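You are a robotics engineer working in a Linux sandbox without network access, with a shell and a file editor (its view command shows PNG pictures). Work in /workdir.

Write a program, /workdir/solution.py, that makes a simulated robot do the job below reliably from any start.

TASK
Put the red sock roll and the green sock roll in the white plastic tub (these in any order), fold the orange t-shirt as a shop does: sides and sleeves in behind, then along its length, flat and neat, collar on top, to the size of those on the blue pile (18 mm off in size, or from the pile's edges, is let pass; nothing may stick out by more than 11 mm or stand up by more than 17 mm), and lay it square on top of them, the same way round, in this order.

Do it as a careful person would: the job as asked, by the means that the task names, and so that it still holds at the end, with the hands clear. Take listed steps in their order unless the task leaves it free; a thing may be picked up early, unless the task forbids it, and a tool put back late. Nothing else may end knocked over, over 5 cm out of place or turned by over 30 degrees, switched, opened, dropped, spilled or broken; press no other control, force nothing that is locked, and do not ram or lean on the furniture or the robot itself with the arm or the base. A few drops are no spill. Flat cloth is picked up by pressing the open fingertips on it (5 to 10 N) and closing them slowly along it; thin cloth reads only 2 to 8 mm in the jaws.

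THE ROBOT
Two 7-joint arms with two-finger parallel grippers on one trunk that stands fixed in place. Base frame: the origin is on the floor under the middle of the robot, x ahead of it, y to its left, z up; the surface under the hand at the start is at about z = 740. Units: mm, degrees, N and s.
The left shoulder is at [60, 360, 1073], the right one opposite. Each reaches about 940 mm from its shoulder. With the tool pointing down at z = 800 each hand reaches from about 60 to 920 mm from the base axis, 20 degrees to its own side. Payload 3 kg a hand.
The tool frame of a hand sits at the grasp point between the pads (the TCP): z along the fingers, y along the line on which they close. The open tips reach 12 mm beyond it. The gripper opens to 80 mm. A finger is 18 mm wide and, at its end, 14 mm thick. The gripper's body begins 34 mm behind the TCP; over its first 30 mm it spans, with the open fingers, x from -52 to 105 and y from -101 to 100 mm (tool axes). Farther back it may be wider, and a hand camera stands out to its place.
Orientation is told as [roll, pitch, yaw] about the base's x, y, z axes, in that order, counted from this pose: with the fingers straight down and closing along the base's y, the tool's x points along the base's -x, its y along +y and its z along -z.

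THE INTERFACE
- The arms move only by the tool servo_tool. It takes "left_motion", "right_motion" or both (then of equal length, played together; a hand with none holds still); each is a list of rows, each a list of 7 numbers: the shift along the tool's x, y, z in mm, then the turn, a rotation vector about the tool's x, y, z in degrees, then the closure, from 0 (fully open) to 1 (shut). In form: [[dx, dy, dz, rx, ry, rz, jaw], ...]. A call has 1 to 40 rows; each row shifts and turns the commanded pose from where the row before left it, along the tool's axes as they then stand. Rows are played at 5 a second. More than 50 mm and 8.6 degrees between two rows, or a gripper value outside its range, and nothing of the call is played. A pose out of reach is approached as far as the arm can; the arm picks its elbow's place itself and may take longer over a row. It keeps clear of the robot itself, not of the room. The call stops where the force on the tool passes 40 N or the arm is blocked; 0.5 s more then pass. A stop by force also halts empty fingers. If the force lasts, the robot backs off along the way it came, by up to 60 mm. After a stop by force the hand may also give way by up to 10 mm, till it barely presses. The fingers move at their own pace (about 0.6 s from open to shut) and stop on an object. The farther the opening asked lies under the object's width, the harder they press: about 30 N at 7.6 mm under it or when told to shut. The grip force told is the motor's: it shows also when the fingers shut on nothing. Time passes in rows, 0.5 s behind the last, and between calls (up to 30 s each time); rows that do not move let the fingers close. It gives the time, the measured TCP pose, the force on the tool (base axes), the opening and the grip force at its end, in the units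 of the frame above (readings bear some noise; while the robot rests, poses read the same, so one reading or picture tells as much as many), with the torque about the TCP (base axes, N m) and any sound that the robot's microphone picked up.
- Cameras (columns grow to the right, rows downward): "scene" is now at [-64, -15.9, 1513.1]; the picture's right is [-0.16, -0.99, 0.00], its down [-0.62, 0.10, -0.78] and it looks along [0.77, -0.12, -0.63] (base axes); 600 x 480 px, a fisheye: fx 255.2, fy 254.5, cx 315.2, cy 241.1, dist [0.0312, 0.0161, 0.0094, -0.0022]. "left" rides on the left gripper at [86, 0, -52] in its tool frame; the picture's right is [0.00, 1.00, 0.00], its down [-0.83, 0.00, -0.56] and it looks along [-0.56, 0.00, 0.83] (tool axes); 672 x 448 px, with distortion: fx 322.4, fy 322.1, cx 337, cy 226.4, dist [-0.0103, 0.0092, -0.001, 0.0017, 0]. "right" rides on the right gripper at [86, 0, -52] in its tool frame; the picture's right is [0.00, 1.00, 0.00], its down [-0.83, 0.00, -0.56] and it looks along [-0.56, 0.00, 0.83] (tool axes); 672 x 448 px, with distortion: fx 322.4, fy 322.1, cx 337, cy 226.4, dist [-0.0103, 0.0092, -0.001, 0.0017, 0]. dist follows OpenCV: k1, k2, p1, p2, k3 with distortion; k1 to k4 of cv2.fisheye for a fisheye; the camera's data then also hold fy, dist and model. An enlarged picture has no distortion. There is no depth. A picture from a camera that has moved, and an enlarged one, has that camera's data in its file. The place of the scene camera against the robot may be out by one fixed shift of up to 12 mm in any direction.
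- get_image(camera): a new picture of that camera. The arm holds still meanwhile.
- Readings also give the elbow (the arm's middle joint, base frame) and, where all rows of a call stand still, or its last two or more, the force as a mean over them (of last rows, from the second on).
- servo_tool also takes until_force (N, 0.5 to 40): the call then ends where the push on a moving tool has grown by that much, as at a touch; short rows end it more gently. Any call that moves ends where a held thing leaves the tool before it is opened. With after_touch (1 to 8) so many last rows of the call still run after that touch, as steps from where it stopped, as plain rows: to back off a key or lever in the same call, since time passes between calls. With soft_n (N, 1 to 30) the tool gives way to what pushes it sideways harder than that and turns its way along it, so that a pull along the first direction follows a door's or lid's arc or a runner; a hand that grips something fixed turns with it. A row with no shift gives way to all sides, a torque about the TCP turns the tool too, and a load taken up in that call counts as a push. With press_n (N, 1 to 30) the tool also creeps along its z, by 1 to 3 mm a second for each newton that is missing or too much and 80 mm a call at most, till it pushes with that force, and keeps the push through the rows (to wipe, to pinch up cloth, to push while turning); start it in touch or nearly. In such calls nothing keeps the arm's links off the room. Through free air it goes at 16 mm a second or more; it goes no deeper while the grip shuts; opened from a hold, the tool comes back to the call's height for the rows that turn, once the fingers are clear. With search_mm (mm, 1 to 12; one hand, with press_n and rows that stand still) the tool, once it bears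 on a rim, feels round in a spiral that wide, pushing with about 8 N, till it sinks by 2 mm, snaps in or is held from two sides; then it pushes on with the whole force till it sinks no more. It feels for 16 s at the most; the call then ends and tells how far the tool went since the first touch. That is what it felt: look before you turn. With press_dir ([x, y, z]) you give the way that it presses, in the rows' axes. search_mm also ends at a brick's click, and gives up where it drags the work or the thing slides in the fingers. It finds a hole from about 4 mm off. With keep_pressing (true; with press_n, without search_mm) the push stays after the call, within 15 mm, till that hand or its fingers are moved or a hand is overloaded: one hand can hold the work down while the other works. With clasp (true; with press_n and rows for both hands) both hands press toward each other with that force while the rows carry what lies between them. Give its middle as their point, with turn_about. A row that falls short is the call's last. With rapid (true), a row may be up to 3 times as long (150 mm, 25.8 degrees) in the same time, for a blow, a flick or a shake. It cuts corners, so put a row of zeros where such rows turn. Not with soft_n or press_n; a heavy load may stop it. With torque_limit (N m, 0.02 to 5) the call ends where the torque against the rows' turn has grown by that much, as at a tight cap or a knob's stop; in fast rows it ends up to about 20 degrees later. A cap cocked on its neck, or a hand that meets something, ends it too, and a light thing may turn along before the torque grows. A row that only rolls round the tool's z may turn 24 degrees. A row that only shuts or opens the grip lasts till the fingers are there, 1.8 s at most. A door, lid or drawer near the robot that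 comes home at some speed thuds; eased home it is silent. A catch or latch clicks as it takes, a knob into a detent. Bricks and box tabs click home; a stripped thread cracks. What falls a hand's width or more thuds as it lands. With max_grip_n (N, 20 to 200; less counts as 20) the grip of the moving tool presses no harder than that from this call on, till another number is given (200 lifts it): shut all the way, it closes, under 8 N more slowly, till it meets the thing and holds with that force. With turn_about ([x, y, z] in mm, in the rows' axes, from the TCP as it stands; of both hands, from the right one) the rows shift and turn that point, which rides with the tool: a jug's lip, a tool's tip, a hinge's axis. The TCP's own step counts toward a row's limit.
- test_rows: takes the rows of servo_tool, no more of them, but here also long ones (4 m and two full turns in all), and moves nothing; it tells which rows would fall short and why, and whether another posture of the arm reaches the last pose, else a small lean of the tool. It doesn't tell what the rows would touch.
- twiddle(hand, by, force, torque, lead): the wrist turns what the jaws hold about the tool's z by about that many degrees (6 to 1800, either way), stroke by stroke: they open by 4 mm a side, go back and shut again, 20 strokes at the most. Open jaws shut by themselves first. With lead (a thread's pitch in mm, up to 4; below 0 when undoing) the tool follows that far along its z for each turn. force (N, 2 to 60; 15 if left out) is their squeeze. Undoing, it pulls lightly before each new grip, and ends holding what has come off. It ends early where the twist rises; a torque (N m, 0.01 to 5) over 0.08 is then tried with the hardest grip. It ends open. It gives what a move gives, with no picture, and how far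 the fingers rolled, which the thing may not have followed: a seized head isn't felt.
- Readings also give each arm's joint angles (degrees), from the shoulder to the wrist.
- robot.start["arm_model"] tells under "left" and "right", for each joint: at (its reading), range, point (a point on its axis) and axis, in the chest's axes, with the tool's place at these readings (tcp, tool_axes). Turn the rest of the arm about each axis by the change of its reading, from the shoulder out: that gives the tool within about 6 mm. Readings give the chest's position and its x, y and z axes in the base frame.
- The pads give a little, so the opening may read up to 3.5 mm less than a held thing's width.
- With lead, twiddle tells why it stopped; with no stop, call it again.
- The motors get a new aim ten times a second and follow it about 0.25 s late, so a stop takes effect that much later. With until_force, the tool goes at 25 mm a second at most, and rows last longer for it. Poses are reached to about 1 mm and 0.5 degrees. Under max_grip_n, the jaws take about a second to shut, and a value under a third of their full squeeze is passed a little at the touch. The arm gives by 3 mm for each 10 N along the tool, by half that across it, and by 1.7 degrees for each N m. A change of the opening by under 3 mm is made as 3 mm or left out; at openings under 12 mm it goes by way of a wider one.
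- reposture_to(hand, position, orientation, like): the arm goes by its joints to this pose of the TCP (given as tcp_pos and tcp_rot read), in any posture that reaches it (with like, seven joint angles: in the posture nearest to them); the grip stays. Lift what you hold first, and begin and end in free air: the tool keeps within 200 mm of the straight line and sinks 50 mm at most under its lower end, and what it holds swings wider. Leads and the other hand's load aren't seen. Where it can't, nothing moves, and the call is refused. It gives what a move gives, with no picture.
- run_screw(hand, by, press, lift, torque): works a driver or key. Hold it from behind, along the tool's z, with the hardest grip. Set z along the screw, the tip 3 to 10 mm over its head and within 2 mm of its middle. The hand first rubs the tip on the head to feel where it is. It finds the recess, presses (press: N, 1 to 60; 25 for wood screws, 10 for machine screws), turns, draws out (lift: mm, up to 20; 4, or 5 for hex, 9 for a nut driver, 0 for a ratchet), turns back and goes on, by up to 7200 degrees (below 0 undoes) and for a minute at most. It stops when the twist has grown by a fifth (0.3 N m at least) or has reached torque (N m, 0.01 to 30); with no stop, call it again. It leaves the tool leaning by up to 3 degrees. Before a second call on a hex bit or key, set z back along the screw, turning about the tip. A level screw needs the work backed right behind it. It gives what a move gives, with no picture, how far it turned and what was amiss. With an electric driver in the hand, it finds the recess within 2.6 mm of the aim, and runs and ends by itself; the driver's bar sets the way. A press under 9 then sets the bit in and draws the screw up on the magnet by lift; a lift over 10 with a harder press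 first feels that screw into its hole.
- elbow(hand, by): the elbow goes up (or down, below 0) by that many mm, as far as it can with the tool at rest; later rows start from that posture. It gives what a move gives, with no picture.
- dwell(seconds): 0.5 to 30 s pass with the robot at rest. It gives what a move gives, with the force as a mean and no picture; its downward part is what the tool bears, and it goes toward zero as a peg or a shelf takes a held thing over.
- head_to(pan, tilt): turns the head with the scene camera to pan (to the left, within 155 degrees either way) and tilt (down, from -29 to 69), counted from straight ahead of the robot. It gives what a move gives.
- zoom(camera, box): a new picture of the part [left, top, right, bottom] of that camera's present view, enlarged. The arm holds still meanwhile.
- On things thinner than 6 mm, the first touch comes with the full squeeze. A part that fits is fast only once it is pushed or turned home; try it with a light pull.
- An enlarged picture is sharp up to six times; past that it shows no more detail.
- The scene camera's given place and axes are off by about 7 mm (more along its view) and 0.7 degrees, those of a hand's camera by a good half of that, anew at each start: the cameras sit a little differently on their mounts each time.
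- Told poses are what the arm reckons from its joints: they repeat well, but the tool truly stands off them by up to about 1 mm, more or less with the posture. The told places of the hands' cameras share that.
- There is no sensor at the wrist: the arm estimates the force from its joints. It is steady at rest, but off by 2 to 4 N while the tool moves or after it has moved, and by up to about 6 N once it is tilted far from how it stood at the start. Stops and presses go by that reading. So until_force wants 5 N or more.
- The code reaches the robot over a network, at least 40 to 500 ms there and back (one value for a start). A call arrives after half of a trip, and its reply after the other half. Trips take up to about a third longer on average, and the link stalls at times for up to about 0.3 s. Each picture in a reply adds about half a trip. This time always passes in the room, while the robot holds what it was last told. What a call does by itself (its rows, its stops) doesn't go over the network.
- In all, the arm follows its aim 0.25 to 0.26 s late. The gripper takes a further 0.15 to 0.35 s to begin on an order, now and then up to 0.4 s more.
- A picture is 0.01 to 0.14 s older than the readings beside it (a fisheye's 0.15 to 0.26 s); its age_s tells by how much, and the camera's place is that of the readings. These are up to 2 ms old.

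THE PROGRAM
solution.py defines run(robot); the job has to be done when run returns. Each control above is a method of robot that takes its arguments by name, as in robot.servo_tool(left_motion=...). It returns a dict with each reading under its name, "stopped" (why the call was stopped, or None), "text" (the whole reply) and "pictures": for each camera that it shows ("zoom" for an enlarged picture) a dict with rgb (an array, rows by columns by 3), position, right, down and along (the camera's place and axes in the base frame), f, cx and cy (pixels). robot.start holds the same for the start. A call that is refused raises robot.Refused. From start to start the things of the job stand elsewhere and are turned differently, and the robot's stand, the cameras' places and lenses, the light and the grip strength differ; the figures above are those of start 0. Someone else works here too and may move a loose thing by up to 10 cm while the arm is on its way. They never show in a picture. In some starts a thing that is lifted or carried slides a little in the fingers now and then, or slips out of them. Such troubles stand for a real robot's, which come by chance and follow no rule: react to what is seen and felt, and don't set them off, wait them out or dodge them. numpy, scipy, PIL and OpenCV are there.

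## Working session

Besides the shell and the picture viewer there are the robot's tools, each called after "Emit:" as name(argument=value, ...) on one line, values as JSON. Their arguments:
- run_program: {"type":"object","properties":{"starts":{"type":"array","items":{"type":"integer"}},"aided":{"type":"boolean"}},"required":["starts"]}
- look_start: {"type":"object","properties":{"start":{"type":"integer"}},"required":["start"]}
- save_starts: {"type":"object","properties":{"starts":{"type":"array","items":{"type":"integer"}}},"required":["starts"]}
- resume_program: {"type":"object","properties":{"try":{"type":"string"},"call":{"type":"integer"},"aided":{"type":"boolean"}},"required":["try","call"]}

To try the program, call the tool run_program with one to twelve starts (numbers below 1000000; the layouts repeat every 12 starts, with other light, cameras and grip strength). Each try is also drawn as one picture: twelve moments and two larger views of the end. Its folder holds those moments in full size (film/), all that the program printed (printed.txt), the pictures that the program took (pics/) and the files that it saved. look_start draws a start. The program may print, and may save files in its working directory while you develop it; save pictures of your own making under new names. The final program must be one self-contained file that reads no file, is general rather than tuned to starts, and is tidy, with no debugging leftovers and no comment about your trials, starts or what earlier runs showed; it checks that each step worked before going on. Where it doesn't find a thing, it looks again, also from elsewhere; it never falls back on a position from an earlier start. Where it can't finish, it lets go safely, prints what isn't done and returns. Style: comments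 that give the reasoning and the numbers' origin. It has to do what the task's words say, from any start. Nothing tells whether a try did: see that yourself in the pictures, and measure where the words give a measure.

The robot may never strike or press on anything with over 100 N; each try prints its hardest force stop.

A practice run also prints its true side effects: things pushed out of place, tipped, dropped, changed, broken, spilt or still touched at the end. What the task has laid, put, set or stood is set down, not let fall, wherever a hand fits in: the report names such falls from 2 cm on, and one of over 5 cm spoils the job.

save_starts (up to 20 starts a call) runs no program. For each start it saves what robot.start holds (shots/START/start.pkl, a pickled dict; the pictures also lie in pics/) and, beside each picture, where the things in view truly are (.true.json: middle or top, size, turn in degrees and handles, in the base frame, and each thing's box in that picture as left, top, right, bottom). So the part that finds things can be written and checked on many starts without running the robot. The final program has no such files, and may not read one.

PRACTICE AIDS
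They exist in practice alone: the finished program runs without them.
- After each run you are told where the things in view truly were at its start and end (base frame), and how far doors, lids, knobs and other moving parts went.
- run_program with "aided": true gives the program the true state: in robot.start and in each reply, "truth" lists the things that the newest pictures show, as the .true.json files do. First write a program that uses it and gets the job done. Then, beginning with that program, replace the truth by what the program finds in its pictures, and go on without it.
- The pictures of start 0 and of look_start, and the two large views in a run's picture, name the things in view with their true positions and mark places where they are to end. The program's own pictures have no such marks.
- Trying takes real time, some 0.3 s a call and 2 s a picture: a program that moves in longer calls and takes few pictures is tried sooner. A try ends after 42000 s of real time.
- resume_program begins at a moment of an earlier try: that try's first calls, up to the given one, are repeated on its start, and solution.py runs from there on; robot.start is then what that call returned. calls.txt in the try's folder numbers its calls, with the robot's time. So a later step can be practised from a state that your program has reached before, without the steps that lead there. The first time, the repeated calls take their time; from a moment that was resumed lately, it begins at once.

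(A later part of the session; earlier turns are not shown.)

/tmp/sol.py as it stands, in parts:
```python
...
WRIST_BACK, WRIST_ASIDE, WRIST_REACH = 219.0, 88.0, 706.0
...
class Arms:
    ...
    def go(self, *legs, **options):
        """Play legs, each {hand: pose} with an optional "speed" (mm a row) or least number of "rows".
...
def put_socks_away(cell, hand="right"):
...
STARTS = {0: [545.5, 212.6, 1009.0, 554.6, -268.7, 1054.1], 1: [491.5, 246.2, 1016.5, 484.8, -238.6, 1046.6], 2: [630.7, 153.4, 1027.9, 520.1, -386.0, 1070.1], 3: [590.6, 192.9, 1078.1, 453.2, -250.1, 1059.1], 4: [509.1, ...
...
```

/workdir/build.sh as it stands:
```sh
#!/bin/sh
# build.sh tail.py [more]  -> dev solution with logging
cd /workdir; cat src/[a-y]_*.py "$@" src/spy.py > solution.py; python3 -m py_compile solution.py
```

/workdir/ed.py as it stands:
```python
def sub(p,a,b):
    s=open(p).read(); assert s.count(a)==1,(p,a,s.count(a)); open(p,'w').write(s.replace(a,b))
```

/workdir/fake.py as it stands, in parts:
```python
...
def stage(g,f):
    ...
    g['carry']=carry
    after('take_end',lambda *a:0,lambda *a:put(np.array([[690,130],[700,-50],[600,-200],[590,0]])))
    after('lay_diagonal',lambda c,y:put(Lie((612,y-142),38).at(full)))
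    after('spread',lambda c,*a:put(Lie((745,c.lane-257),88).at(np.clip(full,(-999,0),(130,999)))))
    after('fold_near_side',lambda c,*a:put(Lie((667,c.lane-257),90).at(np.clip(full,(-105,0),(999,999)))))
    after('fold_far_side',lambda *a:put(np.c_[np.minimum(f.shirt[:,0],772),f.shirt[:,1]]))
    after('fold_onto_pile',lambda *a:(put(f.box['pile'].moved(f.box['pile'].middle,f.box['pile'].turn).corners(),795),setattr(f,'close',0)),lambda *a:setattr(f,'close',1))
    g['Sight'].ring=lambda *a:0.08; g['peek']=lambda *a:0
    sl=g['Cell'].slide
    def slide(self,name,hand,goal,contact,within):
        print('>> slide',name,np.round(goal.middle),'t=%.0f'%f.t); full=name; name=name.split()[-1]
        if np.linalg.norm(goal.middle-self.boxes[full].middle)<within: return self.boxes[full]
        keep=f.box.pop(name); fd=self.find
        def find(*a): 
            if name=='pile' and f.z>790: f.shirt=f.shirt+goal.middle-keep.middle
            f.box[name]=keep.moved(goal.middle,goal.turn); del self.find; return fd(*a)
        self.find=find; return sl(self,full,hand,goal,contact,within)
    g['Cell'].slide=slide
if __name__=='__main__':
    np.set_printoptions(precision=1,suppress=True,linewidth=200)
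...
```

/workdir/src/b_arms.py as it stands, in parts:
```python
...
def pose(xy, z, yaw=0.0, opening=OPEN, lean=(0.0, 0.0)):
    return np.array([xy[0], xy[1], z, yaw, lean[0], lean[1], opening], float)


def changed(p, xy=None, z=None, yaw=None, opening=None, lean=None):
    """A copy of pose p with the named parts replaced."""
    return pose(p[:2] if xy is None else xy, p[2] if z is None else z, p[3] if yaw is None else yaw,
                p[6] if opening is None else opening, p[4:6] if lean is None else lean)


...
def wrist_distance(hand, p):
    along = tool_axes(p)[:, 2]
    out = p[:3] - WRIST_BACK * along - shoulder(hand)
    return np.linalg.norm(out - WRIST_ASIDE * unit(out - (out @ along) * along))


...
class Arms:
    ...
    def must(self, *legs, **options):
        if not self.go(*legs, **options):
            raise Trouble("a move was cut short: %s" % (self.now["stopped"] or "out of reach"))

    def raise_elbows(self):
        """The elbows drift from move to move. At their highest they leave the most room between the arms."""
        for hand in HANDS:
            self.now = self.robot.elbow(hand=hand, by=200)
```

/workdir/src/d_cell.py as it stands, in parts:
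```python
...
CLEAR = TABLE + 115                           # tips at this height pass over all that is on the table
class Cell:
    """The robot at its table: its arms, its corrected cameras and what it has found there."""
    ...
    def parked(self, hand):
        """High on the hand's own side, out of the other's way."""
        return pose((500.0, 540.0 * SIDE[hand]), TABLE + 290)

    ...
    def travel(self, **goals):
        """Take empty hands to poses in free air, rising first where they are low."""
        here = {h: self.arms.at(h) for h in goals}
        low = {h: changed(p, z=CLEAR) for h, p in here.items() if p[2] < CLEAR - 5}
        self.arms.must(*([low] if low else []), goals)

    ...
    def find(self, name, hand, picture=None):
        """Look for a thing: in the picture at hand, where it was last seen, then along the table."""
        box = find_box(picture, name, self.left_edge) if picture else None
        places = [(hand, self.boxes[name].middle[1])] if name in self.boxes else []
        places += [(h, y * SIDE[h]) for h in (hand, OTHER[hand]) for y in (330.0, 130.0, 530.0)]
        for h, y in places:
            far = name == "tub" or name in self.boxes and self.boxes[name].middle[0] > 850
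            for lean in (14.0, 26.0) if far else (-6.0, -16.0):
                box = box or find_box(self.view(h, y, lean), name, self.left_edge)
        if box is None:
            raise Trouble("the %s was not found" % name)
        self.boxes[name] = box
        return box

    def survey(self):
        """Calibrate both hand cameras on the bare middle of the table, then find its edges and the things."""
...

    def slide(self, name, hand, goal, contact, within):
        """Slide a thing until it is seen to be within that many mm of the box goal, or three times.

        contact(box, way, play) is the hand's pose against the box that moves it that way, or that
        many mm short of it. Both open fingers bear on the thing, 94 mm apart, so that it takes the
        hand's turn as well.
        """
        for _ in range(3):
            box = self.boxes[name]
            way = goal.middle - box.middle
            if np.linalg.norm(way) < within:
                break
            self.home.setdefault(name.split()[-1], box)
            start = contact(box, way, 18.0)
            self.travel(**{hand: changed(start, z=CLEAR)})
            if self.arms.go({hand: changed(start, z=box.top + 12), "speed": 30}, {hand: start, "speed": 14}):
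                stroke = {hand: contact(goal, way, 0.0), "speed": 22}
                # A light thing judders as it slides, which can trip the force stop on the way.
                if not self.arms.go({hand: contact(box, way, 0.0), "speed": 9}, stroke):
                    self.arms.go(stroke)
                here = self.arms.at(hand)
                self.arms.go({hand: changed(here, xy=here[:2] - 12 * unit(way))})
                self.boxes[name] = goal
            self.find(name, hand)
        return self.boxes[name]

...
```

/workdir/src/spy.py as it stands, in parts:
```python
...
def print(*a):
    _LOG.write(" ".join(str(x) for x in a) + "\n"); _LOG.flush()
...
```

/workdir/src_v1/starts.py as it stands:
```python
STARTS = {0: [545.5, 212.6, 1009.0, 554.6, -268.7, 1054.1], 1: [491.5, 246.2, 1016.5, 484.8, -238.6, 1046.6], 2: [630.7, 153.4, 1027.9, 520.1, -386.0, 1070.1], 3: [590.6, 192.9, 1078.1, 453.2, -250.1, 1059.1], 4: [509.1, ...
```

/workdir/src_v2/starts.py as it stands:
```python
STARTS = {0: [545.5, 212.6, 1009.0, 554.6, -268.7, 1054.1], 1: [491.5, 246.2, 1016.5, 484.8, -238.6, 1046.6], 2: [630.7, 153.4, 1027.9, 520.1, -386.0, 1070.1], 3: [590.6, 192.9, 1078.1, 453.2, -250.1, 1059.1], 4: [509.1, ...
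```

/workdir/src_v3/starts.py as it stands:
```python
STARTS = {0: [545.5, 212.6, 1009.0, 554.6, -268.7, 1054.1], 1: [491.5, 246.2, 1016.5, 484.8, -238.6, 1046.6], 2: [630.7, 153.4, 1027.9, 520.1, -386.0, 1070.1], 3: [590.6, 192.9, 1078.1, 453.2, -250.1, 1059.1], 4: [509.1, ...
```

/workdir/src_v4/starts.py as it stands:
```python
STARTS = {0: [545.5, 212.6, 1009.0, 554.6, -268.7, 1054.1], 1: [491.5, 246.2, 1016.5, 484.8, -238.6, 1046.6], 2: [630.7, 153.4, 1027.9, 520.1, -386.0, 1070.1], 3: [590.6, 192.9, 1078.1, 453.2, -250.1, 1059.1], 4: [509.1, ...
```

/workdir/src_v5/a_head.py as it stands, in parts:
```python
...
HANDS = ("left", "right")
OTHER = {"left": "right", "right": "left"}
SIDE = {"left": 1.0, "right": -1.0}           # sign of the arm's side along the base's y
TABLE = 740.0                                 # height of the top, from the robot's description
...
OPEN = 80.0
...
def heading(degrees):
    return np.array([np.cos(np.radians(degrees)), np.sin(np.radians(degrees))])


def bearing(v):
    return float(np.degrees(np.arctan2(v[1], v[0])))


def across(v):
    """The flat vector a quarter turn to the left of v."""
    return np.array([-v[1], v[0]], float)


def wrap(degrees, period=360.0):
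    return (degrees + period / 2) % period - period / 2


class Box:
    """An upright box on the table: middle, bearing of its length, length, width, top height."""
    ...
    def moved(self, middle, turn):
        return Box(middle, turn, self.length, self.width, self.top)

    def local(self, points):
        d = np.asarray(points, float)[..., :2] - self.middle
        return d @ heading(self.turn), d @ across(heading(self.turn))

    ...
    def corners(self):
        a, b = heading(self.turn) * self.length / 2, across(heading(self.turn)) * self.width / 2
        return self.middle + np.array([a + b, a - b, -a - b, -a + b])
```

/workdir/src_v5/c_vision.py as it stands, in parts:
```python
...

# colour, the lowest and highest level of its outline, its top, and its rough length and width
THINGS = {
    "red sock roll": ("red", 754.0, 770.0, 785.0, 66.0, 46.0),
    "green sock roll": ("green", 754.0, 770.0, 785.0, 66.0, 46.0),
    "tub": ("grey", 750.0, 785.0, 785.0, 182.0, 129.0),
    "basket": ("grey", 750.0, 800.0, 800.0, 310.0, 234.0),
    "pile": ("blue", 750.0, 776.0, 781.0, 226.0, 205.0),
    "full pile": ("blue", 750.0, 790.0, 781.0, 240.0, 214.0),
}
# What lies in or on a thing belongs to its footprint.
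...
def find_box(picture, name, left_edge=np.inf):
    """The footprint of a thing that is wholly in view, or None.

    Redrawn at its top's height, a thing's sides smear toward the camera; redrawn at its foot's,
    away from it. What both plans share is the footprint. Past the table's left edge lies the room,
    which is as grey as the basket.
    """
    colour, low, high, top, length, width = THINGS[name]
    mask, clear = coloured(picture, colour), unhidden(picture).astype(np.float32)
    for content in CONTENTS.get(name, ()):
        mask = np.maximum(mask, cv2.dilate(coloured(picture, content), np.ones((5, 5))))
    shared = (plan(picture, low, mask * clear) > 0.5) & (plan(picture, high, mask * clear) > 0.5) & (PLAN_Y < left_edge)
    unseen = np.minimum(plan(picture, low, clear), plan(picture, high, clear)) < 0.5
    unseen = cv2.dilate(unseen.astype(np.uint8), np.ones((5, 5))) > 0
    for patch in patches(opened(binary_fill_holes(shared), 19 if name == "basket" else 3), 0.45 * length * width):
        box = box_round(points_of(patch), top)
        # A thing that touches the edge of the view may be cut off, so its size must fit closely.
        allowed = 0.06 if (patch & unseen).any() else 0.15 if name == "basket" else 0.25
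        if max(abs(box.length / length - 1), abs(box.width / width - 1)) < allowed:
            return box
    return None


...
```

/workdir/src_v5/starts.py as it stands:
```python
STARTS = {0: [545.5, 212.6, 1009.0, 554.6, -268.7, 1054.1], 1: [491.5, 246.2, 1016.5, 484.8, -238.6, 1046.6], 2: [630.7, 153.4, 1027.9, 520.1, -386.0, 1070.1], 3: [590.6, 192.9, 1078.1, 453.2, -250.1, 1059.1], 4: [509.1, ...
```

```bash
cd /workdir && cp -r src src_v6 && cat ed.py && python3 - <<'E'
from ed import sub
sub('src/c_vision.py','''# colour, the lowest and highest level of its outline, its top, and its rough length and width
THINGS = {
    "red sock roll": ("red", 754.0, 770.0, 785.0, 66.0, 46.0),
    "green sock roll": ("green", 754.0, 770.0, 785.0, 66.0, 46.0),
    "tub": ("grey", 750.0, 785.0, 785.0, 182.0, 129.0),
    "basket": ("grey", 750.0, 800.0, 800.0, 310.0, 234.0),
    "pile": ("blue", 750.0, 776.0, 781.0, 226.0, 205.0),
    "full pile": ("blue", 750.0, 790.0, 781.0, 240.0, 214.0),
}''','''# Colour, the lowest and highest level of its outline, its top, its rough length and width, and by
# what share these may be off. A roll is oval, so its width depends on how it lies.
THINGS = {
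    "red sock roll": ("red", 754.0, 770.0, 785.0, 66.0, 42.0, 0.4),
    "green sock roll": ("green", 754.0, 770.0, 785.0, 66.0, 42.0, 0.4),
    "tub": ("grey", 750.0, 785.0, 785.0, 182.0, 129.0, 0.25),
    "basket": ("grey", 750.0, 800.0, 800.0, 310.0, 234.0, 0.15),
    "pile": ("blue", 750.0, 776.0, 781.0, 226.0, 205.0, 0.25),
    "full pile": ("blue", 750.0, 790.0, 781.0, 240.0, 214.0, 0.45),
}''')
sub('src/c_vision.py','colour, low, high, top, length, width = THINGS[name]','colour, low, high, top, length, width, leeway = THINGS[name]')
sub('src/c_vision.py','''allowed = 0.06 if (patch & unseen).any() else 0.15 if name == "basket" else 0.25''','''allowed = 0.06 if (patch & unseen).any() else leeway''')
sub('src/a_head.py','''    def local(self, points):''','''    def turned_like(self, turn):
        """The same box, with the side that points nearest to that bearing counted as its length."""
        quarters = round((turn - self.turn) / 90)
        sides = (self.width, self.length) if quarters % 2 else (self.length, self.width)
        return Box(self.middle, self.turn + 90 * quarters, *sides, self.top)

    def local(self, points):''')
sub('src/d_cell.py','''        self.boxes[name] = box
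        return box
''','''        if "pile" in name and name in self.boxes:     # its outline does not tell its collar from its sides
            box = box.turned_like(self.boxes[name].turn)
        self.boxes[name] = box
        return box
''')
s=open('src/d_cell.py').read(); i=s.index('    def slide(')
open('src/d_cell.py','w').write(s[:i]+'''    def push(self, name, hand, contact, places):
        """Bring the hand against a thing, move that through these places and look where it is.

        contact(box, play) is the hand's pose against the box, or that many mm short of it. Both
        open fingers bear on the thing, 94 mm apart, so that it takes the hand's turn as well.
        """
        box = self.boxes[name]
        self.home.setdefault(name.split()[-1], box)
        start = contact(box, 18.0)
        self.travel(**{hand: changed(start, z=CLEAR)})
        if self.arms.go({hand: changed(start, z=box.top + 32), "speed": 30}, {hand: start, "speed": 14}):
            legs = [{hand: contact(place, 0.0), "speed": 22} for place in places]
            # A light thing judders as it slides, which can trip the force stop on the way.
            if not self.arms.go({hand: contact(box, 0.0), "speed": 9}, *legs) and len(legs) == 1:
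                self.arms.go(*legs)
            here = self.arms.at(hand)
            self.arms.go({hand: changed(here, xy=here[:2] + (contact(places[-1], 12.0) - contact(places[-1], 0.0))[:2])})
            self.boxes[name] = places[-1]
        return self.find(name, hand)

    def move_basket(self, goal, within):
        """Push the empty basket away by its near wall, or draw it back by the inside of that wall."""
        def contact(box, play):
            # Half a finger is 9 mm. The tips reach 22 mm below the rim, so the body stays above it.
            beyond = -7 - play if way[0] > 0 else 20 + play
            return pose(box.middle + (beyond - box.length / 2) * heading(box.turn), box.top - 22, box.turn)

        for _ in range(3):
            way = goal.middle - self.boxes["basket"].middle
            if np.linalg.norm(way) > within:
                self.push("basket", "left", contact, [goal])

    def push_pile(self, name, face, aside, places):
        """Push the pile by its lower shirt, which carries what lies on it.

        The face is counted in quarter turns from the fold's, and the hand bears on it that far aside.
        """
        def contact(box, play):
            # The folded shirts narrow toward the fold, so their sides slant by about 4 degrees.
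            inward = wrap(box.turn + (0, 86, 180, -86)[face % 4])
            # The lean keeps all but the tips off the upper layers. The wrist cannot wind so far
            # that the camera is always outside, and over the pile that needs more lean.
            yaw, lean = (inward, 15.0) if inward > -25 else (inward + 180, 22.0)
            xy = box.middle - ((112 if face % 2 else 124) + play) * heading(inward) + aside * across(heading(inward))
            return pose(xy, TABLE + 11, yaw, OPEN, lean * heading(inward))

        return self.push(name, "right", contact, places)

    def arc_pile(self, name, side, turn, radius=160.0, aside=42.0):
        """Turn the pile while pushing it along the table, to the left (side 1) or right (-1)."""
        box = self.boxes[name]
        face = round((90 * side - box.turn - turn / 2) / 90)
        inward, sense = box.turn + 90 * face, np.sign(turn)
        centre = box.middle + sense * radius * across(heading(inward))
        places = [box.moved(centre - sense * radius * across(heading(inward + t)), box.turn + t) for t in np.linspace(0, turn, 5)[1:]]
        return self.push_pile(name, face, -sense * aside, places)

    def slide_pile(self, name, goal):
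        box = self.boxes[name]
        return self.push_pile(name, round((bearing(goal.middle - box.middle) - box.turn) / 90), 0.0, [goal])
''')
E
cat > src/x11.py <<'E'

def note(what, *a):
    print(what, *[("[%s %.1f m%.1f]" % (x.origin, x.turn, x.misfit)) if isinstance(x, Lie) else "[%s %.1f %.0fx%.0f]" % (x.middle, x.turn, x.length, x.width) if isinstance(x, Box) else np.round(x, 3) for x in a])

def which(robot):
    return min(STARTS, key=lambda n: np.linalg.norm(np.array(STARTS[n]) - np.r_[robot.start["left_tcp_pos"], robot.start["right_tcp_pos"]]))

def fore_and_aft(hand, xy, z, far, cant, near_tilt):
    for tilt in range(0 if far else near_tilt, 41):
        p = pose(xy, z, -180 * SIDE[hand] * far, 30.0, (tilt, cant))
        if wrist_distance(hand, p) <= WRIST_REACH: return p
    return p

def run(robot):
    cell = Cell(robot); arms = cell.arms
    n = which(robot)
    R, A = ((160, 42), (120, 42), (220, 42), (160, 55))[n % 4]; tilt = (20, 24, 16)[n // 4]; span = (172, 164)[n // 2 % 2]
    print("variant", n, R, A, tilt, span)
    cell.survey(); put_socks_away(cell); cell.find("pile", "right")
    home = cell.boxes["pile"]; note("home", home)
    try:
        goal = home.moved((665, -110), 90)
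        if home.middle[1] > -330: note("stage", cell.slide_pile("pile", home.moved((670, -370), home.turn)))
        note("arc1", cell.arc_pile("pile", 1, 50 - cell.boxes["pile"].turn, R, A))
        note("arc2", cell.arc_pile("pile", 1, 90 - cell.boxes["pile"].turn, R, A))
        note("slide", cell.slide_pile("pile", goal))
    except Trouble as t: print("TROUBLE", t)
    for far, y0, y1, c0 in (("left", -97, 332, 3.0), ("right", 132, -216, 8.0)):
        near = OTHER[far]
        def at(y, h, cant): return {far: fore_and_aft(far, (665 + span / 2, y), TABLE + h, True, cant, tilt), near: fore_and_aft(near, (665 - span / 2, y), TABLE + h, False, cant, tilt)}
        try:
            a = at(y0, 150, c0)
            cell.travel(**{h: cell.parked(h) for h in HANDS})
            cell.travel(**{h: changed(p, xy=p[:2] + (0, 130 * SIDE[h])) for h, p in a.items()})
            arms.raise_elbows(); print("far", far, a)
            arms.must(a); arms.must(at(y0, 75, c0))
            for u, h in ((.2, 140), (.5, 150), (.8, 110), (1, 85)):
                arms.must({k: changed(p, xy=(p[0], y0 + u * (y1 - y0)), z=TABLE + h) for k, p in a.items()})
            print("FINE", far)
        except Trouble as t: print("TROUBLE", far, t)
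        cell.travel(**{h: changed(arms.at(h), xy=arms.at(h)[:2] + (0, 130 * SIDE[h]), z=TABLE + 150) for h in HANDS})
    cell.travel(**{h: cell.parked(h) for h in HANDS})
    try:
        note("back1", cell.arc_pile("pile", -1, 45 - cell.boxes["pile"].turn, R, A))
        note("back2", cell.arc_pile("pile", -1, home.turn - cell.boxes["pile"].turn, R, A))
        note("slide", cell.slide_pile("pile", home))
    except Trouble as t: print("TROUBLE", t)
E
python3 - <<'E'
s=open('/workdir/fake.py').read()
a=s.index("    sl=g['Cell'].slide"); b=s.index("if __name__")
s=s[:a]+'''    sl=g['Cell'].push
    def push(self,name,hand,contact,places):
        goal=places[-1]; print('>> push',name,np.round(goal.middle),'%.0f'%goal.turn,'t=%.0f'%f.t); full=name; name=name.split()[-1]
        keep=f.box.pop(name); fd=self.find
        def find(*a): 
            if name=='pile' and f.z>790: f.shirt=keep.moved(goal.middle,goal.turn).corners()
            f.box[name]=keep.moved(goal.middle,goal.turn); del self.find; return fd(*a)
        self.find=find; return sl(self,full,hand,contact,places)
    g['Cell'].push=push
'''+s[b:]
open('/workdir/fake.py','w').write(s)
E
python3 fake.py src/x11.py 2 6 2>&1 | grep -v "hands" | cut -c1-220 | tail -70
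```

```text
def sub(p,a,b):
    s=open(p).read(); assert s.count(a)==1,(p,a,s.count(a)); open(p,'w').write(s.replace(a,b))
===== 2
variant 2 220 42 20 164
home [[ 684.6 -526.1] -7.0 232x211]
>> push pile [ 608. -331.] 50 t=30
arc1 [[ 608.1 -330.6] 49.9 231x210]
>> push pile [ 660. -189.] 90 t=46
arc2 [[ 661. -189.] 90.0 230x208]
>> push pile [ 665. -110.] 90 t=60
slide [[ 667.  -110.2] 90.0 231x208]
far left {'left': array([ 747.,  -97.,  890., -180.,   13.,    3.,   30.]), 'right': array([583., -97., 890.,   0.,  20.,   3.,  30.])}
FINE left
far right {'right': array([747., 132., 890., 180.,  12.,   8.,  30.]), 'left': array([583., 132., 890.,  -0.,  20.,   8.,  30.])}
FINE right
>> push pile [ 603. -266.] 45 t=120
  !! body right [708.  36. 787.] 1
  !! body right [708.  36. 775.] -1
  !! body right [708.  36. 762.] -11
  !! body right [708.  27. 762.] -11
  !! body right [708.  18. 762.] -4
back1 [[ 603.3 -266.3] 45.0 231x209]
>> push pile [ 666. -449.] -7 t=134
back2 [[ 667.  -448.7] -7.0 232x210]
>> push pile [ 685. -526.] -7 t=149
slide [[ 685.9 -526. ] -6.8 232x210]
t=162
===== 6
variant 6 220 42 24 164
home [[ 700.7 -215. ] 1.0 232x210]
>> push pile [ 670. -370.] 1 t=30
stage [[ 671.5 -369.9] 1.0 232x210]
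>> push pile [ 593. -205.] 50 t=44
arc1 [[ 593.2 -204.8] 49.7 231x210]
>> push pile [645. -63.] 90 t=60
arc2 [[646.  -62.2] 90.0 231x208]
>> push pile [ 665. -110.] 90 t=74
slide [[ 667.  -110.2] 90.0 231x208]
far left {'left': array([ 747.,  -97.,  890., -180.,   13.,    3.,   30.]), 'right': array([583., -97., 890.,   0.,  24.,   3.,  30.])}
FINE left
far right {'right': array([747., 132., 890., 180.,  12.,   8.,  30.]), 'left': array([583., 132., 890.,  -0.,  24.,   8.,  30.])}
FINE right
>> push pile [ 603. -266.] 45 t=133
back1 [[ 603.3 -266.3] 45.0 231x209]
>> push pile [ 668. -418.] 1 t=147
back2 [[ 669.2 -418.8] 1.0 234x212]
>> push pile [ 701. -215.] 1 t=163
slide [[ 702.5 -214.9] 0.9 232x211]
t=177
```

```bash
cd /workdir && sed -i 's/goal = home.moved((665, -110), 90)/goal = home.moved((665, -140 if n in (2, 11) else -110 + 50 * (n == 6)), 90)/; s/((.2, 140), (.5, 150), (.8, 110), (1, 85))/((.2, 140), (.5, 150), (.8, 120), (1, 105))/; s/arms.must(at(y0, 75, c0))/arms.must(at(y0, 75 if y0 < 0 else 100, c0))/' src/x11.py && ./build.sh src/starts.py src/x11.py
```

```text
(no output)
```

Emit:
run_program(starts=[0,1,2,3,6,8,11], aided=true)

```text
start 0: the program ran to its end; ended at 224 s after 102 calls; force stops 1, the hardest at 40 N; side effects: none; picture: runs/016_start0/film.png
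truly, at the start (base frame, mm): red sock roll middle [627.0, -194.0, 762.0], turned -79.0 degrees; tub top [941.0, -318.0, 744.0], turned -84.0 degrees; green sock roll middle [760.0, -197.0, 762.0], turned -99.0 degrees; orange t-shirt middle [735.0, 362.0, 769.0], its own corners (two of the hem, then the upper outer ends) [[723.0, 277.0, 746.0], [768.0, 355.0, 758.0], [633.0, 356.0, 745.0], [806.0, 336.0, 745.0]], the middle of its top edge [659.0, 440.0, 747.0], 19% lying open; folded blue t-shirt middle [698.0, -389.0, 771.0], turned -75.0 degrees; grey laundry basket middle [733.0, 370.0, 770.0], turned -99.0 degrees; folded blue t-shirt middle [705.0, -393.0, 750.0], turned -77.0 degrees
truly, at the end (base frame, mm): red sock roll middle [936.0, -356.0, 766.0], turned 6.0 degrees; tub top [941.0, -317.0, 744.0], turned -84.0 degrees; green sock roll middle [927.0, -284.0, 766.0], turned 8.0 degrees; orange t-shirt middle [735.0, 362.0, 769.0], its own corners (two of the hem, then the upper outer ends) [[723.0, 277.0, 746.0], [768.0, 355.0, 758.0], [633.0, 356.0, 745.0], [806.0, 336.0, 745.0]], the middle of its top edge [659.0, 440.0, 747.0], 19% lying open; folded blue t-shirt middle [702.0, -383.0, 771.0], turned -73.0 degrees; folded blue t-shirt middle [704.0, -384.0, 750.0], turned -75.0 degrees; grey laundry basket middle [733.0, 370.0, 770.0], turned -99.0 degrees

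start 1: the program ran to its end; ended at 223 s after 102 calls; force stops 1, the hardest at 40 N; side effects: none; picture: runs/016_start1/film.png
truly, at the start (base frame, mm): red sock roll middle [669.0, -173.0, 762.0], turned -75.0 degrees; tub top [917.0, -275.0, 744.0], turned -90.0 degrees; green sock roll middle [767.0, -191.0, 762.0], turned -98.0 degrees; orange t-shirt middle [742.0, 318.0, 769.0], its own corners (two of the hem, then the upper outer ends) [[737.0, 233.0, 746.0], [774.0, 314.0, 758.0], [641.0, 304.0, 745.0], [814.0, 297.0, 745.0]], the middle of its top edge [660.0, 390.0, 747.0], 19% lying open; folded blue t-shirt middle [685.0, -374.0, 771.0], turned -83.0 degrees; grey laundry basket middle [739.0, 326.0, 770.0], turned -94.0 degrees; folded blue t-shirt middle [692.0, -378.0, 750.0], turned -86.0 degrees
truly, at the end (base frame, mm): red sock roll middle [905.0, -235.0, 766.0], turned 0.0 degrees; tub top [916.0, -273.0, 744.0], turned -91.0 degrees; green sock roll middle [905.0, -305.0, 766.0], turned 0.0 degrees; orange t-shirt middle [742.0, 318.0, 769.0], its own corners (two of the hem, then the upper outer ends) [[737.0, 233.0, 746.0], [774.0, 314.0, 758.0], [641.0, 304.0, 745.0], [814.0, 297.0, 745.0]], the middle of its top edge [660.0, 390.0, 747.0], 19% lying open; folded blue t-shirt middle [692.0, -369.0, 771.0], turned -81.0 degrees; folded blue t-shirt middle [696.0, -369.0, 750.0], turned -82.0 degrees; grey laundry basket middle [739.0, 326.0, 770.0], turned -94.0 degrees; white plastic tub middle [916.0, -273.0, 762.0], turned -91.0 degrees

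start 2: the program ran to its end; ended at 221 s after 101 calls; force stops 1, the hardest at 40 N; side effects: none; picture: runs/016_start2/film.png
truly, at the start (base frame, mm): red sock roll middle [624.0, -332.0, 762.0], turned -104.0 degrees; tub top [936.0, -455.0, 744.0], turned -86.0 degrees; green sock roll middle [750.0, -349.0, 762.0], turned -94.0 degrees; orange t-shirt middle [712.0, 191.0, 769.0], its own corners (two of the hem, then the upper outer ends) [[716.0, 105.0, 746.0], [744.0, 190.0, 758.0], [613.0, 165.0, 745.0], [785.0, 178.0, 745.0]], the middle of its top edge [622.0, 253.0, 747.0], 19% lying open; grey laundry basket middle [708.0, 198.0, 770.0], turned -88.0 degrees; folded blue t-shirt middle [683.0, -526.0, 771.0], turned -97.0 degrees; folded blue t-shirt middle [689.0, -532.0, 750.0], turned -100.0 degrees
truly, at the end (base frame, mm): red sock roll middle [928.0, -495.0, 766.0], turned 3.0 degrees; tub top [935.0, -454.0, 744.0], turned -86.0 degrees; green sock roll middle [925.0, -419.0, 766.0], turned 4.0 degrees; orange t-shirt middle [712.0, 191.0, 769.0], its own corners (two of the hem, then the upper outer ends) [[716.0, 105.0, 746.0], [744.0, 190.0, 758.0], [613.0, 165.0, 745.0], [785.0, 178.0, 745.0]], the middle of its top edge [622.0, 253.0, 747.0], 19% lying open; folded blue t-shirt middle [689.0, -524.0, 771.0], turned -95.0 degrees; folded blue t-shirt middle [692.0, -525.0, 750.0], turned -97.0 degrees

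start 3: the program ran to its end; ended at 214 s after 106 calls; force stops 3, the hardest at 44 N; side effects: wa pile was pushed out of place; wa pile was pushed out of place; picture: runs/016_start3/film.png
truly, at the start (base frame, mm): red sock roll middle [621.0, -221.0, 762.0], turned -62.0 degrees; tub top [927.0, -335.0, 744.0], turned -83.0 degrees; green sock roll middle [744.0, -229.0, 762.0], turned -93.0 degrees; orange t-shirt middle [711.0, 285.0, 769.0], its own corners (two of the hem, then the upper outer ends) [[713.0, 199.0, 746.0], [744.0, 283.0, 758.0], [612.0, 262.0, 745.0], [785.0, 270.0, 745.0]], the middle of its top edge [624.0, 350.0, 747.0], 19% lying open; grey laundry basket middle [708.0, 292.0, 770.0], turned -90.0 degrees; folded blue t-shirt middle [693.0, -427.0, 771.0], turned -89.0 degrees; folded blue t-shirt middle [699.0, -432.0, 750.0], turned -92.0 degrees
truly, at the end (base frame, mm): red sock roll middle [921.0, -374.0, 766.0], turned 6.0 degrees; tub top [926.0, -335.0, 744.0], turned -83.0 degrees; green sock roll middle [911.0, -300.0, 766.0], turned 8.0 degrees; orange t-shirt middle [711.0, 285.0, 769.0], its own corners (two of the hem, then the upper outer ends) [[713.0, 199.0, 746.0], [744.0, 283.0, 758.0], [612.0, 262.0, 745.0], [785.0, 270.0, 745.0]], the middle of its top edge [624.0, 350.0, 747.0], 19% lying open; folded blue t-shirt middle [700.0, -302.0, 771.0], turned -30.0 degrees; folded blue t-shirt middle [653.0, -329.0, 750.0], turned -33.0 degrees; grey laundry basket middle [708.0, 292.0, 770.0], turned -90.0 degrees

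start 6: the program ran to its end; ended at 254 s after 107 calls; force stops 0; side effects: none; picture: runs/016_start6/film.png
truly, at the start (base frame, mm): red sock roll middle [637.0, -39.0, 762.0], turned -91.0 degrees; tub top [935.0, -177.0, 744.0], turned -83.0 degrees; green sock roll middle [760.0, -32.0, 762.0], turned -113.0 degrees; orange t-shirt middle [716.0, 459.0, 769.0], its own corners (two of the hem, then the upper outer ends) [[712.0, 373.0, 746.0], [749.0, 455.0, 758.0], [615.0, 442.0, 745.0], [788.0, 439.0, 745.0]], the middle of its top edge [633.0, 529.0, 747.0], 19% lying open; folded blue t-shirt middle [699.0, -215.0, 771.0], turned -89.0 degrees; folded blue t-shirt middle [705.0, -220.0, 750.0], turned -91.0 degrees; grey laundry basket middle [713.0, 466.0, 770.0], turned -93.0 degrees
truly, at the end (base frame, mm): red sock roll middle [922.0, -140.0, 766.0], turned 8.0 degrees; tub top [935.0, -177.0, 744.0], turned -83.0 degrees; green sock roll middle [936.0, -214.0, 766.0], turned 5.0 degrees; orange t-shirt middle [716.0, 459.0, 769.0], its own corners (two of the hem, then the upper outer ends) [[712.0, 373.0, 746.0], [749.0, 455.0, 758.0], [615.0, 442.0, 745.0], [788.0, 439.0, 745.0]], the middle of its top edge [633.0, 529.0, 747.0], 19% lying open; folded blue t-shirt middle [699.0, -217.0, 771.0], turned -88.0 degrees; folded blue t-shirt middle [698.0, -219.0, 750.0], turned -89.0 degrees; grey laundry basket middle [713.0, 466.0, 770.0], turned -93.0 degrees; white plastic tub middle [935.0, -177.0, 762.0], turned -83.0 degrees

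start 8: the program ran to its end; ended at 208 s after 105 calls; force stops 2, the hardest at 63 N; side effects: wa pile was pushed out of place; picture: runs/016_start8/film.png
truly, at the start (base frame, mm): red sock roll middle [635.0, -121.0, 762.0], turned -111.0 degrees; tub top [943.0, -264.0, 744.0], turned -96.0 degrees; green sock roll middle [737.0, -150.0, 762.0], turned -106.0 degrees; orange t-shirt middle [738.0, 391.0, 769.0], its own corners (two of the hem, then the upper outer ends) [[744.0, 305.0, 746.0], [771.0, 391.0, 758.0], [640.0, 363.0, 745.0], [813.0, 379.0, 745.0]], the middle of its top edge [648.0, 452.0, 747.0], 19% lying open; folded blue t-shirt middle [699.0, -315.0, 771.0], turned -89.0 degrees; folded blue t-shirt middle [705.0, -320.0, 750.0], turned -91.0 degrees; grey laundry basket middle [735.0, 398.0, 770.0], turned -87.0 degrees
truly, at the end (base frame, mm): red sock roll middle [981.0, -246.0, 766.0], turned -19.0 degrees; tub top [978.0, -284.0, 744.0], turned -109.0 degrees; green sock roll middle [956.0, -312.0, 766.0], turned -19.0 degrees; orange t-shirt middle [738.0, 391.0, 769.0], its own corners (two of the hem, then the upper outer ends) [[744.0, 305.0, 746.0], [771.0, 391.0, 758.0], [640.0, 363.0, 745.0], [813.0, 379.0, 745.0]], the middle of its top edge [648.0, 452.0, 747.0], 19% lying open; folded blue t-shirt middle [784.0, -230.0, 771.0], turned -39.0 degrees; folded blue t-shirt middle [755.0, -254.0, 750.0], turned -28.0 degrees; grey laundry basket middle [735.0, 398.0, 770.0], turned -87.0 degrees

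start 11: the program ran to its end; ended at 235 s after 101 calls; force stops 0; side effects: none; picture: runs/016_start11/film.png
truly, at the start (base frame, mm): red sock roll middle [615.0, -332.0, 762.0], turned -116.0 degrees; tub top [941.0, -440.0, 744.0], turned -83.0 degrees; green sock roll middle [757.0, -322.0, 762.0], turned -107.0 degrees; orange t-shirt middle [723.0, 219.0, 769.0], its own corners (two of the hem, then the upper outer ends) [[718.0, 133.0, 746.0], [755.0, 215.0, 758.0], [622.0, 203.0, 745.0], [795.0, 199.0, 745.0]], the middle of its top edge [640.0, 290.0, 747.0], 19% lying open; grey laundry basket middle [720.0, 227.0, 770.0], turned -94.0 degrees; folded blue t-shirt middle [681.0, -510.0, 771.0], turned -89.0 degrees; folded blue t-shirt middle [688.0, -515.0, 750.0], turned -91.0 degrees
truly, at the end (base frame, mm): red sock roll middle [937.0, -478.0, 766.0], turned 13.0 degrees; tub top [940.0, -438.0, 744.0], turned -83.0 degrees; green sock roll middle [925.0, -403.0, 766.0], turned 7.0 degrees; orange t-shirt middle [723.0, 219.0, 769.0], its own corners (two of the hem, then the upper outer ends) [[718.0, 133.0, 746.0], [755.0, 215.0, 758.0], [622.0, 203.0, 745.0], [795.0, 199.0, 745.0]], the middle of its top edge [640.0, 290.0, 747.0], 19% lying open; folded blue t-shirt middle [686.0, -508.0, 771.0], turned -87.0 degrees; folded blue t-shirt middle [687.0, -508.0, 750.0], turned -89.0 degrees
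```

```bash
cd /workdir; for s in 0 3 8; do echo "== $s"; sed -n '/^home/,$p' runs/016_start$s/log.txt | grep -v "^far" | cut -c1-230 | grep -v "get_i.*[a-z]$" | awk '/stopp|force|TROUBLE|FINE|^[a-z]|BLUE/' ; done; for s in 1 2 6 11; do echo "== $s"; grep -E "^(variant|home|stage|arc|slide|back|FINE|TROUBLE)" runs/016_start$s/log.txt; done
```

```text
== 0
home [[ 694.3 -391.6] 15.2 231x209]
  #58 get_i t=115.0(+0.0) w=380 right BLUE [643.0, -307.0] -39.0
arc1 [[ 641.4 -308.4] 50.2 232x208]
  #64 get_i t=127.3(+0.0) w=417 right BLUE [680.0, -202.0] -5.0
arc2 [[ 680.4 -204.1] 85.9 232x208]
  #70 get_i t=140.7(+0.0) w=457 right BLUE [669.0, -108.0] 3.0
slide [[ 668.8 -110. ] 93.1 232x208]
TROUBLE left a move was cut short: stopped in row 3 (left hand): the arm was blocked (arm near the other arm); the commanded pose is now the measured one
TROUBLE right a move was cut short: stopped in row 3 (left hand): the arm was blocked (arm near the other arm); the commanded pose is now the measured one
  #89 get_i t=194.6(+0.0) w=630 right BLUE [633.0, -251.0] -35.0
back1 [[ 633.  -252.3] 55.5 233x207]
  #95 get_i t=209.7(+0.0) w=680 right BLUE [699.0, -336.0] -74.0
back2 [[ 696.3 -338.6] 16.1 231x207]
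  #98 servo t=217.7(+1.9) w=705 5r  R[ 656 -279  762][  0  22 109] w79.8 F[ 0 -1  2] e[ 335 -466 1214] stopped in row 5 (right hand): the force on the tool passed its limit at 40 N (the readings are from after the stop); the comma
  #102 get_i t=223.7(+0.0) w=724 right BLUE [702.0, -383.0] -73.0
slide [[ 699.5 -386.2] 18.4 233x206]
== 3
home [[ 691.8 -427.5] 0.0 231x208]
  #58 get_i t=107.5(+0.0) w=375 right BLUE [634.0, -299.0] -39.0
arc1 [[ 634.6 -300.5] 51.0 231x208]
  #64 get_i t=119.1(+0.0) w=413 right BLUE [698.0, -192.0] -25.0
arc2 [[ 698.6 -193.2] 66.0 232x207]
  #70 get_i t=135.0(+0.0) w=456 right BLUE [656.0, -145.0] -3.0
slide [[ 656.5 -145.3] 87.0 231x208]
TROUBLE left a move was cut short: stopped in row 3 (left hand): the arm was blocked (arm near the other arm); the commanded pose is now the measured one
TROUBLE right a move was cut short: stopped in row 3 (left hand): the arm was blocked (arm near the other arm); the commanded pose is now the measured one
  #89 get_i t=182.8(+0.0) w=612 right BLUE [624.0, -272.0] -22.0
back1 [[ 625.1 -273.6] 68.2 232x208]
  #92 servo t=194.3(+5.6) w=652 35r  R[ 612 -187  769][ -2  22 142] w79.8 F[-2 -1  3] e[ 321 -382 1269] stopped in row 25 (right hand): the force on the tool passed its limit at 40 N (the readings are from after the stop); the com
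  #95 get_i t=200.0(+0.0) w=676 right BLUE [700.0, -269.0] -41.0
  #97 get_i t=201.4(+0.0) w=682 right BLUE [700.0, -269.0] -41.0
back2 [[ 688.3 -275.2] -40.3 221x249]
  #100 servo t=207.6(+1.6) w=707 10r  R[ 756 -185  768][-1 22 56] w79.8 F[-1  0  3] e[ 380 -306 1112] stopped in row 5 (right hand): the force on the tool passed its limit at 44 N (the readings are from after the stop); the comman
  #101 servo t=208.7(+1.1) w=713 7r  R[ 748 -197  770][ 0 21 61] w80.1 F[-2  1  4] e[ 379 -322 1134] stopped in row 3 (right hand): the force on the tool passed its limit at 40 N (the readings are from after the stop); the command
  #104 get_i t=212.3(+0.0) w=731 right BLUE [700.0, -302.0] -30.0
  #106 get_i t=213.6(+0.0) w=736 right BLUE [700.0, -302.0] -30.0
slide [[ 679.  -319.8] -30.8 225x280]
== 8
home [[ 695.2 -317.1] 1.7 231x209]
  #58 get_i t=100.9(+0.0) w=339 right BLUE [684.0, -366.0] -85.0
stage [[ 681.7 -367.3] 6.1 231x207]
  #64 get_i t=114.2(+0.0) w=381 right BLUE [626.0, -259.0] -42.0
arc1 [[ 626.5 -259.8] 48.2 231x207]
  #70 get_i t=127.0(+0.0) w=424 right BLUE [672.0, -147.0] -9.0
arc2 [[ 674.1 -148. ] 82.2 232x207]
  #76 get_i t=137.7(+0.0) w=456 right BLUE [672.0, -105.0] -4.0
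slide [[ 672.1 -106. ] 86.5 231x208]
TROUBLE left a move was cut short: out of reach
TROUBLE right a move was cut short: out of reach
  #95 get_i t=184.9(+0.0) w=605 right BLUE [639.0, -230.0] -17.0
back1 [[ 640.2 -231.7] 73.8 232x207]
  #98 servo t=195.3(+6.1) w=649 34r  R[ 683 -173  770][ -1  22 130] w79.0 F[-2 -2  5] e[ 348 -372 1226] stopped in row 28 (right hand): the force on the tool passed its limit at 42 N (the readings are from after the stop); the com
  #101 get_i t=200.4(+0.0) w=672 right BLUE [794.0, -231.0] -33.0
back2 [[ 776.4 -239. ] -32.5 236x251]
  #103 servo t=205.6(+2.0) w=688 7r  R[ 838 -120  789][-17   4  60] w79.7 F[0 0 2] e[ 377 -283 1086] stopped in row 7 (right hand): the force on the tool passed its limit at 63 N (the readings are from after the stop); the command
  #105 get_i t=208.1(+0.0) w=697 right BLUE [784.0, -230.0] -39.0
slide [[ 763.  -242.2] -38.3 229x268]
== 1
variant 1 120 42 20 172
home [[ 683.1 -374.9] 6.7 231x207]
arc1 [[ 639.7 -283.5] 46.1 230x207]
arc2 [[ 695.1 -196.5] 63.8 231x208]
slide [[ 661. -141.] 90.0 232x206]
TROUBLE left a move was cut short: stopped in row 3 (left hand): the arm was blocked (arm near the other arm); the commanded pose is now the measured one
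TROUBLE right a move was cut short: out of reach
back1 [[ 632.2 -246.6] 54.0 230x207]
back2 [[ 687.7 -332.1] 14.2 231x206]
slide [[ 689.3 -370. ] 10.0 230x207]
== 2
variant 2 220 42 20 164
home [[ 681.1 -528.7] -7.0 231x209]
arc1 [[ 606.3 -329.6] 50.7 232x208]
arc2 [[ 665.8 -187.8] 84.3 231x208]
slide [[ 662.5 -139.5] 90.0 232x206]
TROUBLE left a move was cut short: out of reach
TROUBLE right a move was cut short: stopped in row 3 (left hand): the arm was blocked (arm near the other arm); the commanded pose is now the measured one
back1 [[ 605.5 -309.8] 54.0 231x207]
back2 [[ 689.6 -510. ] -6.7 230x206]
slide [[ 685.4 -526.1] -4.7 231x205]
== 6
variant 6 220 42 24 164
home [[ 695.9 -216.6] 2.2 231x207]
stage [[ 676.9 -366.5] 4.6 231x205]
arc1 [[ 599.6 -214.9] 50.0 231x208]
arc2 [[655.6 -71.2] 87.0 230x206]
slide [[655.  -59.4] 88.9 230x206]
TROUBLE left a move was cut short: out of reach
TROUBLE right a move was cut short: out of reach
back1 [[ 596.1 -220.4] 59.0 231x207]
back2 [[ 698.6 -398.8] 3.4 231x206]
slide [[ 694.7 -219.1] 3.9 231x205]
== 11
variant 11 160 55 16 164
home [[ 677.5 -511.2] 1.2 231x208]
arc1 [[ 619.1 -389.6] 51.5 232x207]
arc2 [[ 667.  -285.5] 82.6 232x208]
slide [[ 657.8 -140.4] 94.4 231x207]
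TROUBLE left a move was cut short: out of reach
TROUBLE right a move was cut short: stopped in row 3 (left hand): the arm was blocked (arm near the other arm); the commanded pose is now the measured one
back1 [[ 621.8 -286.1] 55.5 231x208]
back2 [[ 688.1 -411.8] 4.1 231x207]
slide [[ 681.5 -509.5] 3.8 231x207]
```

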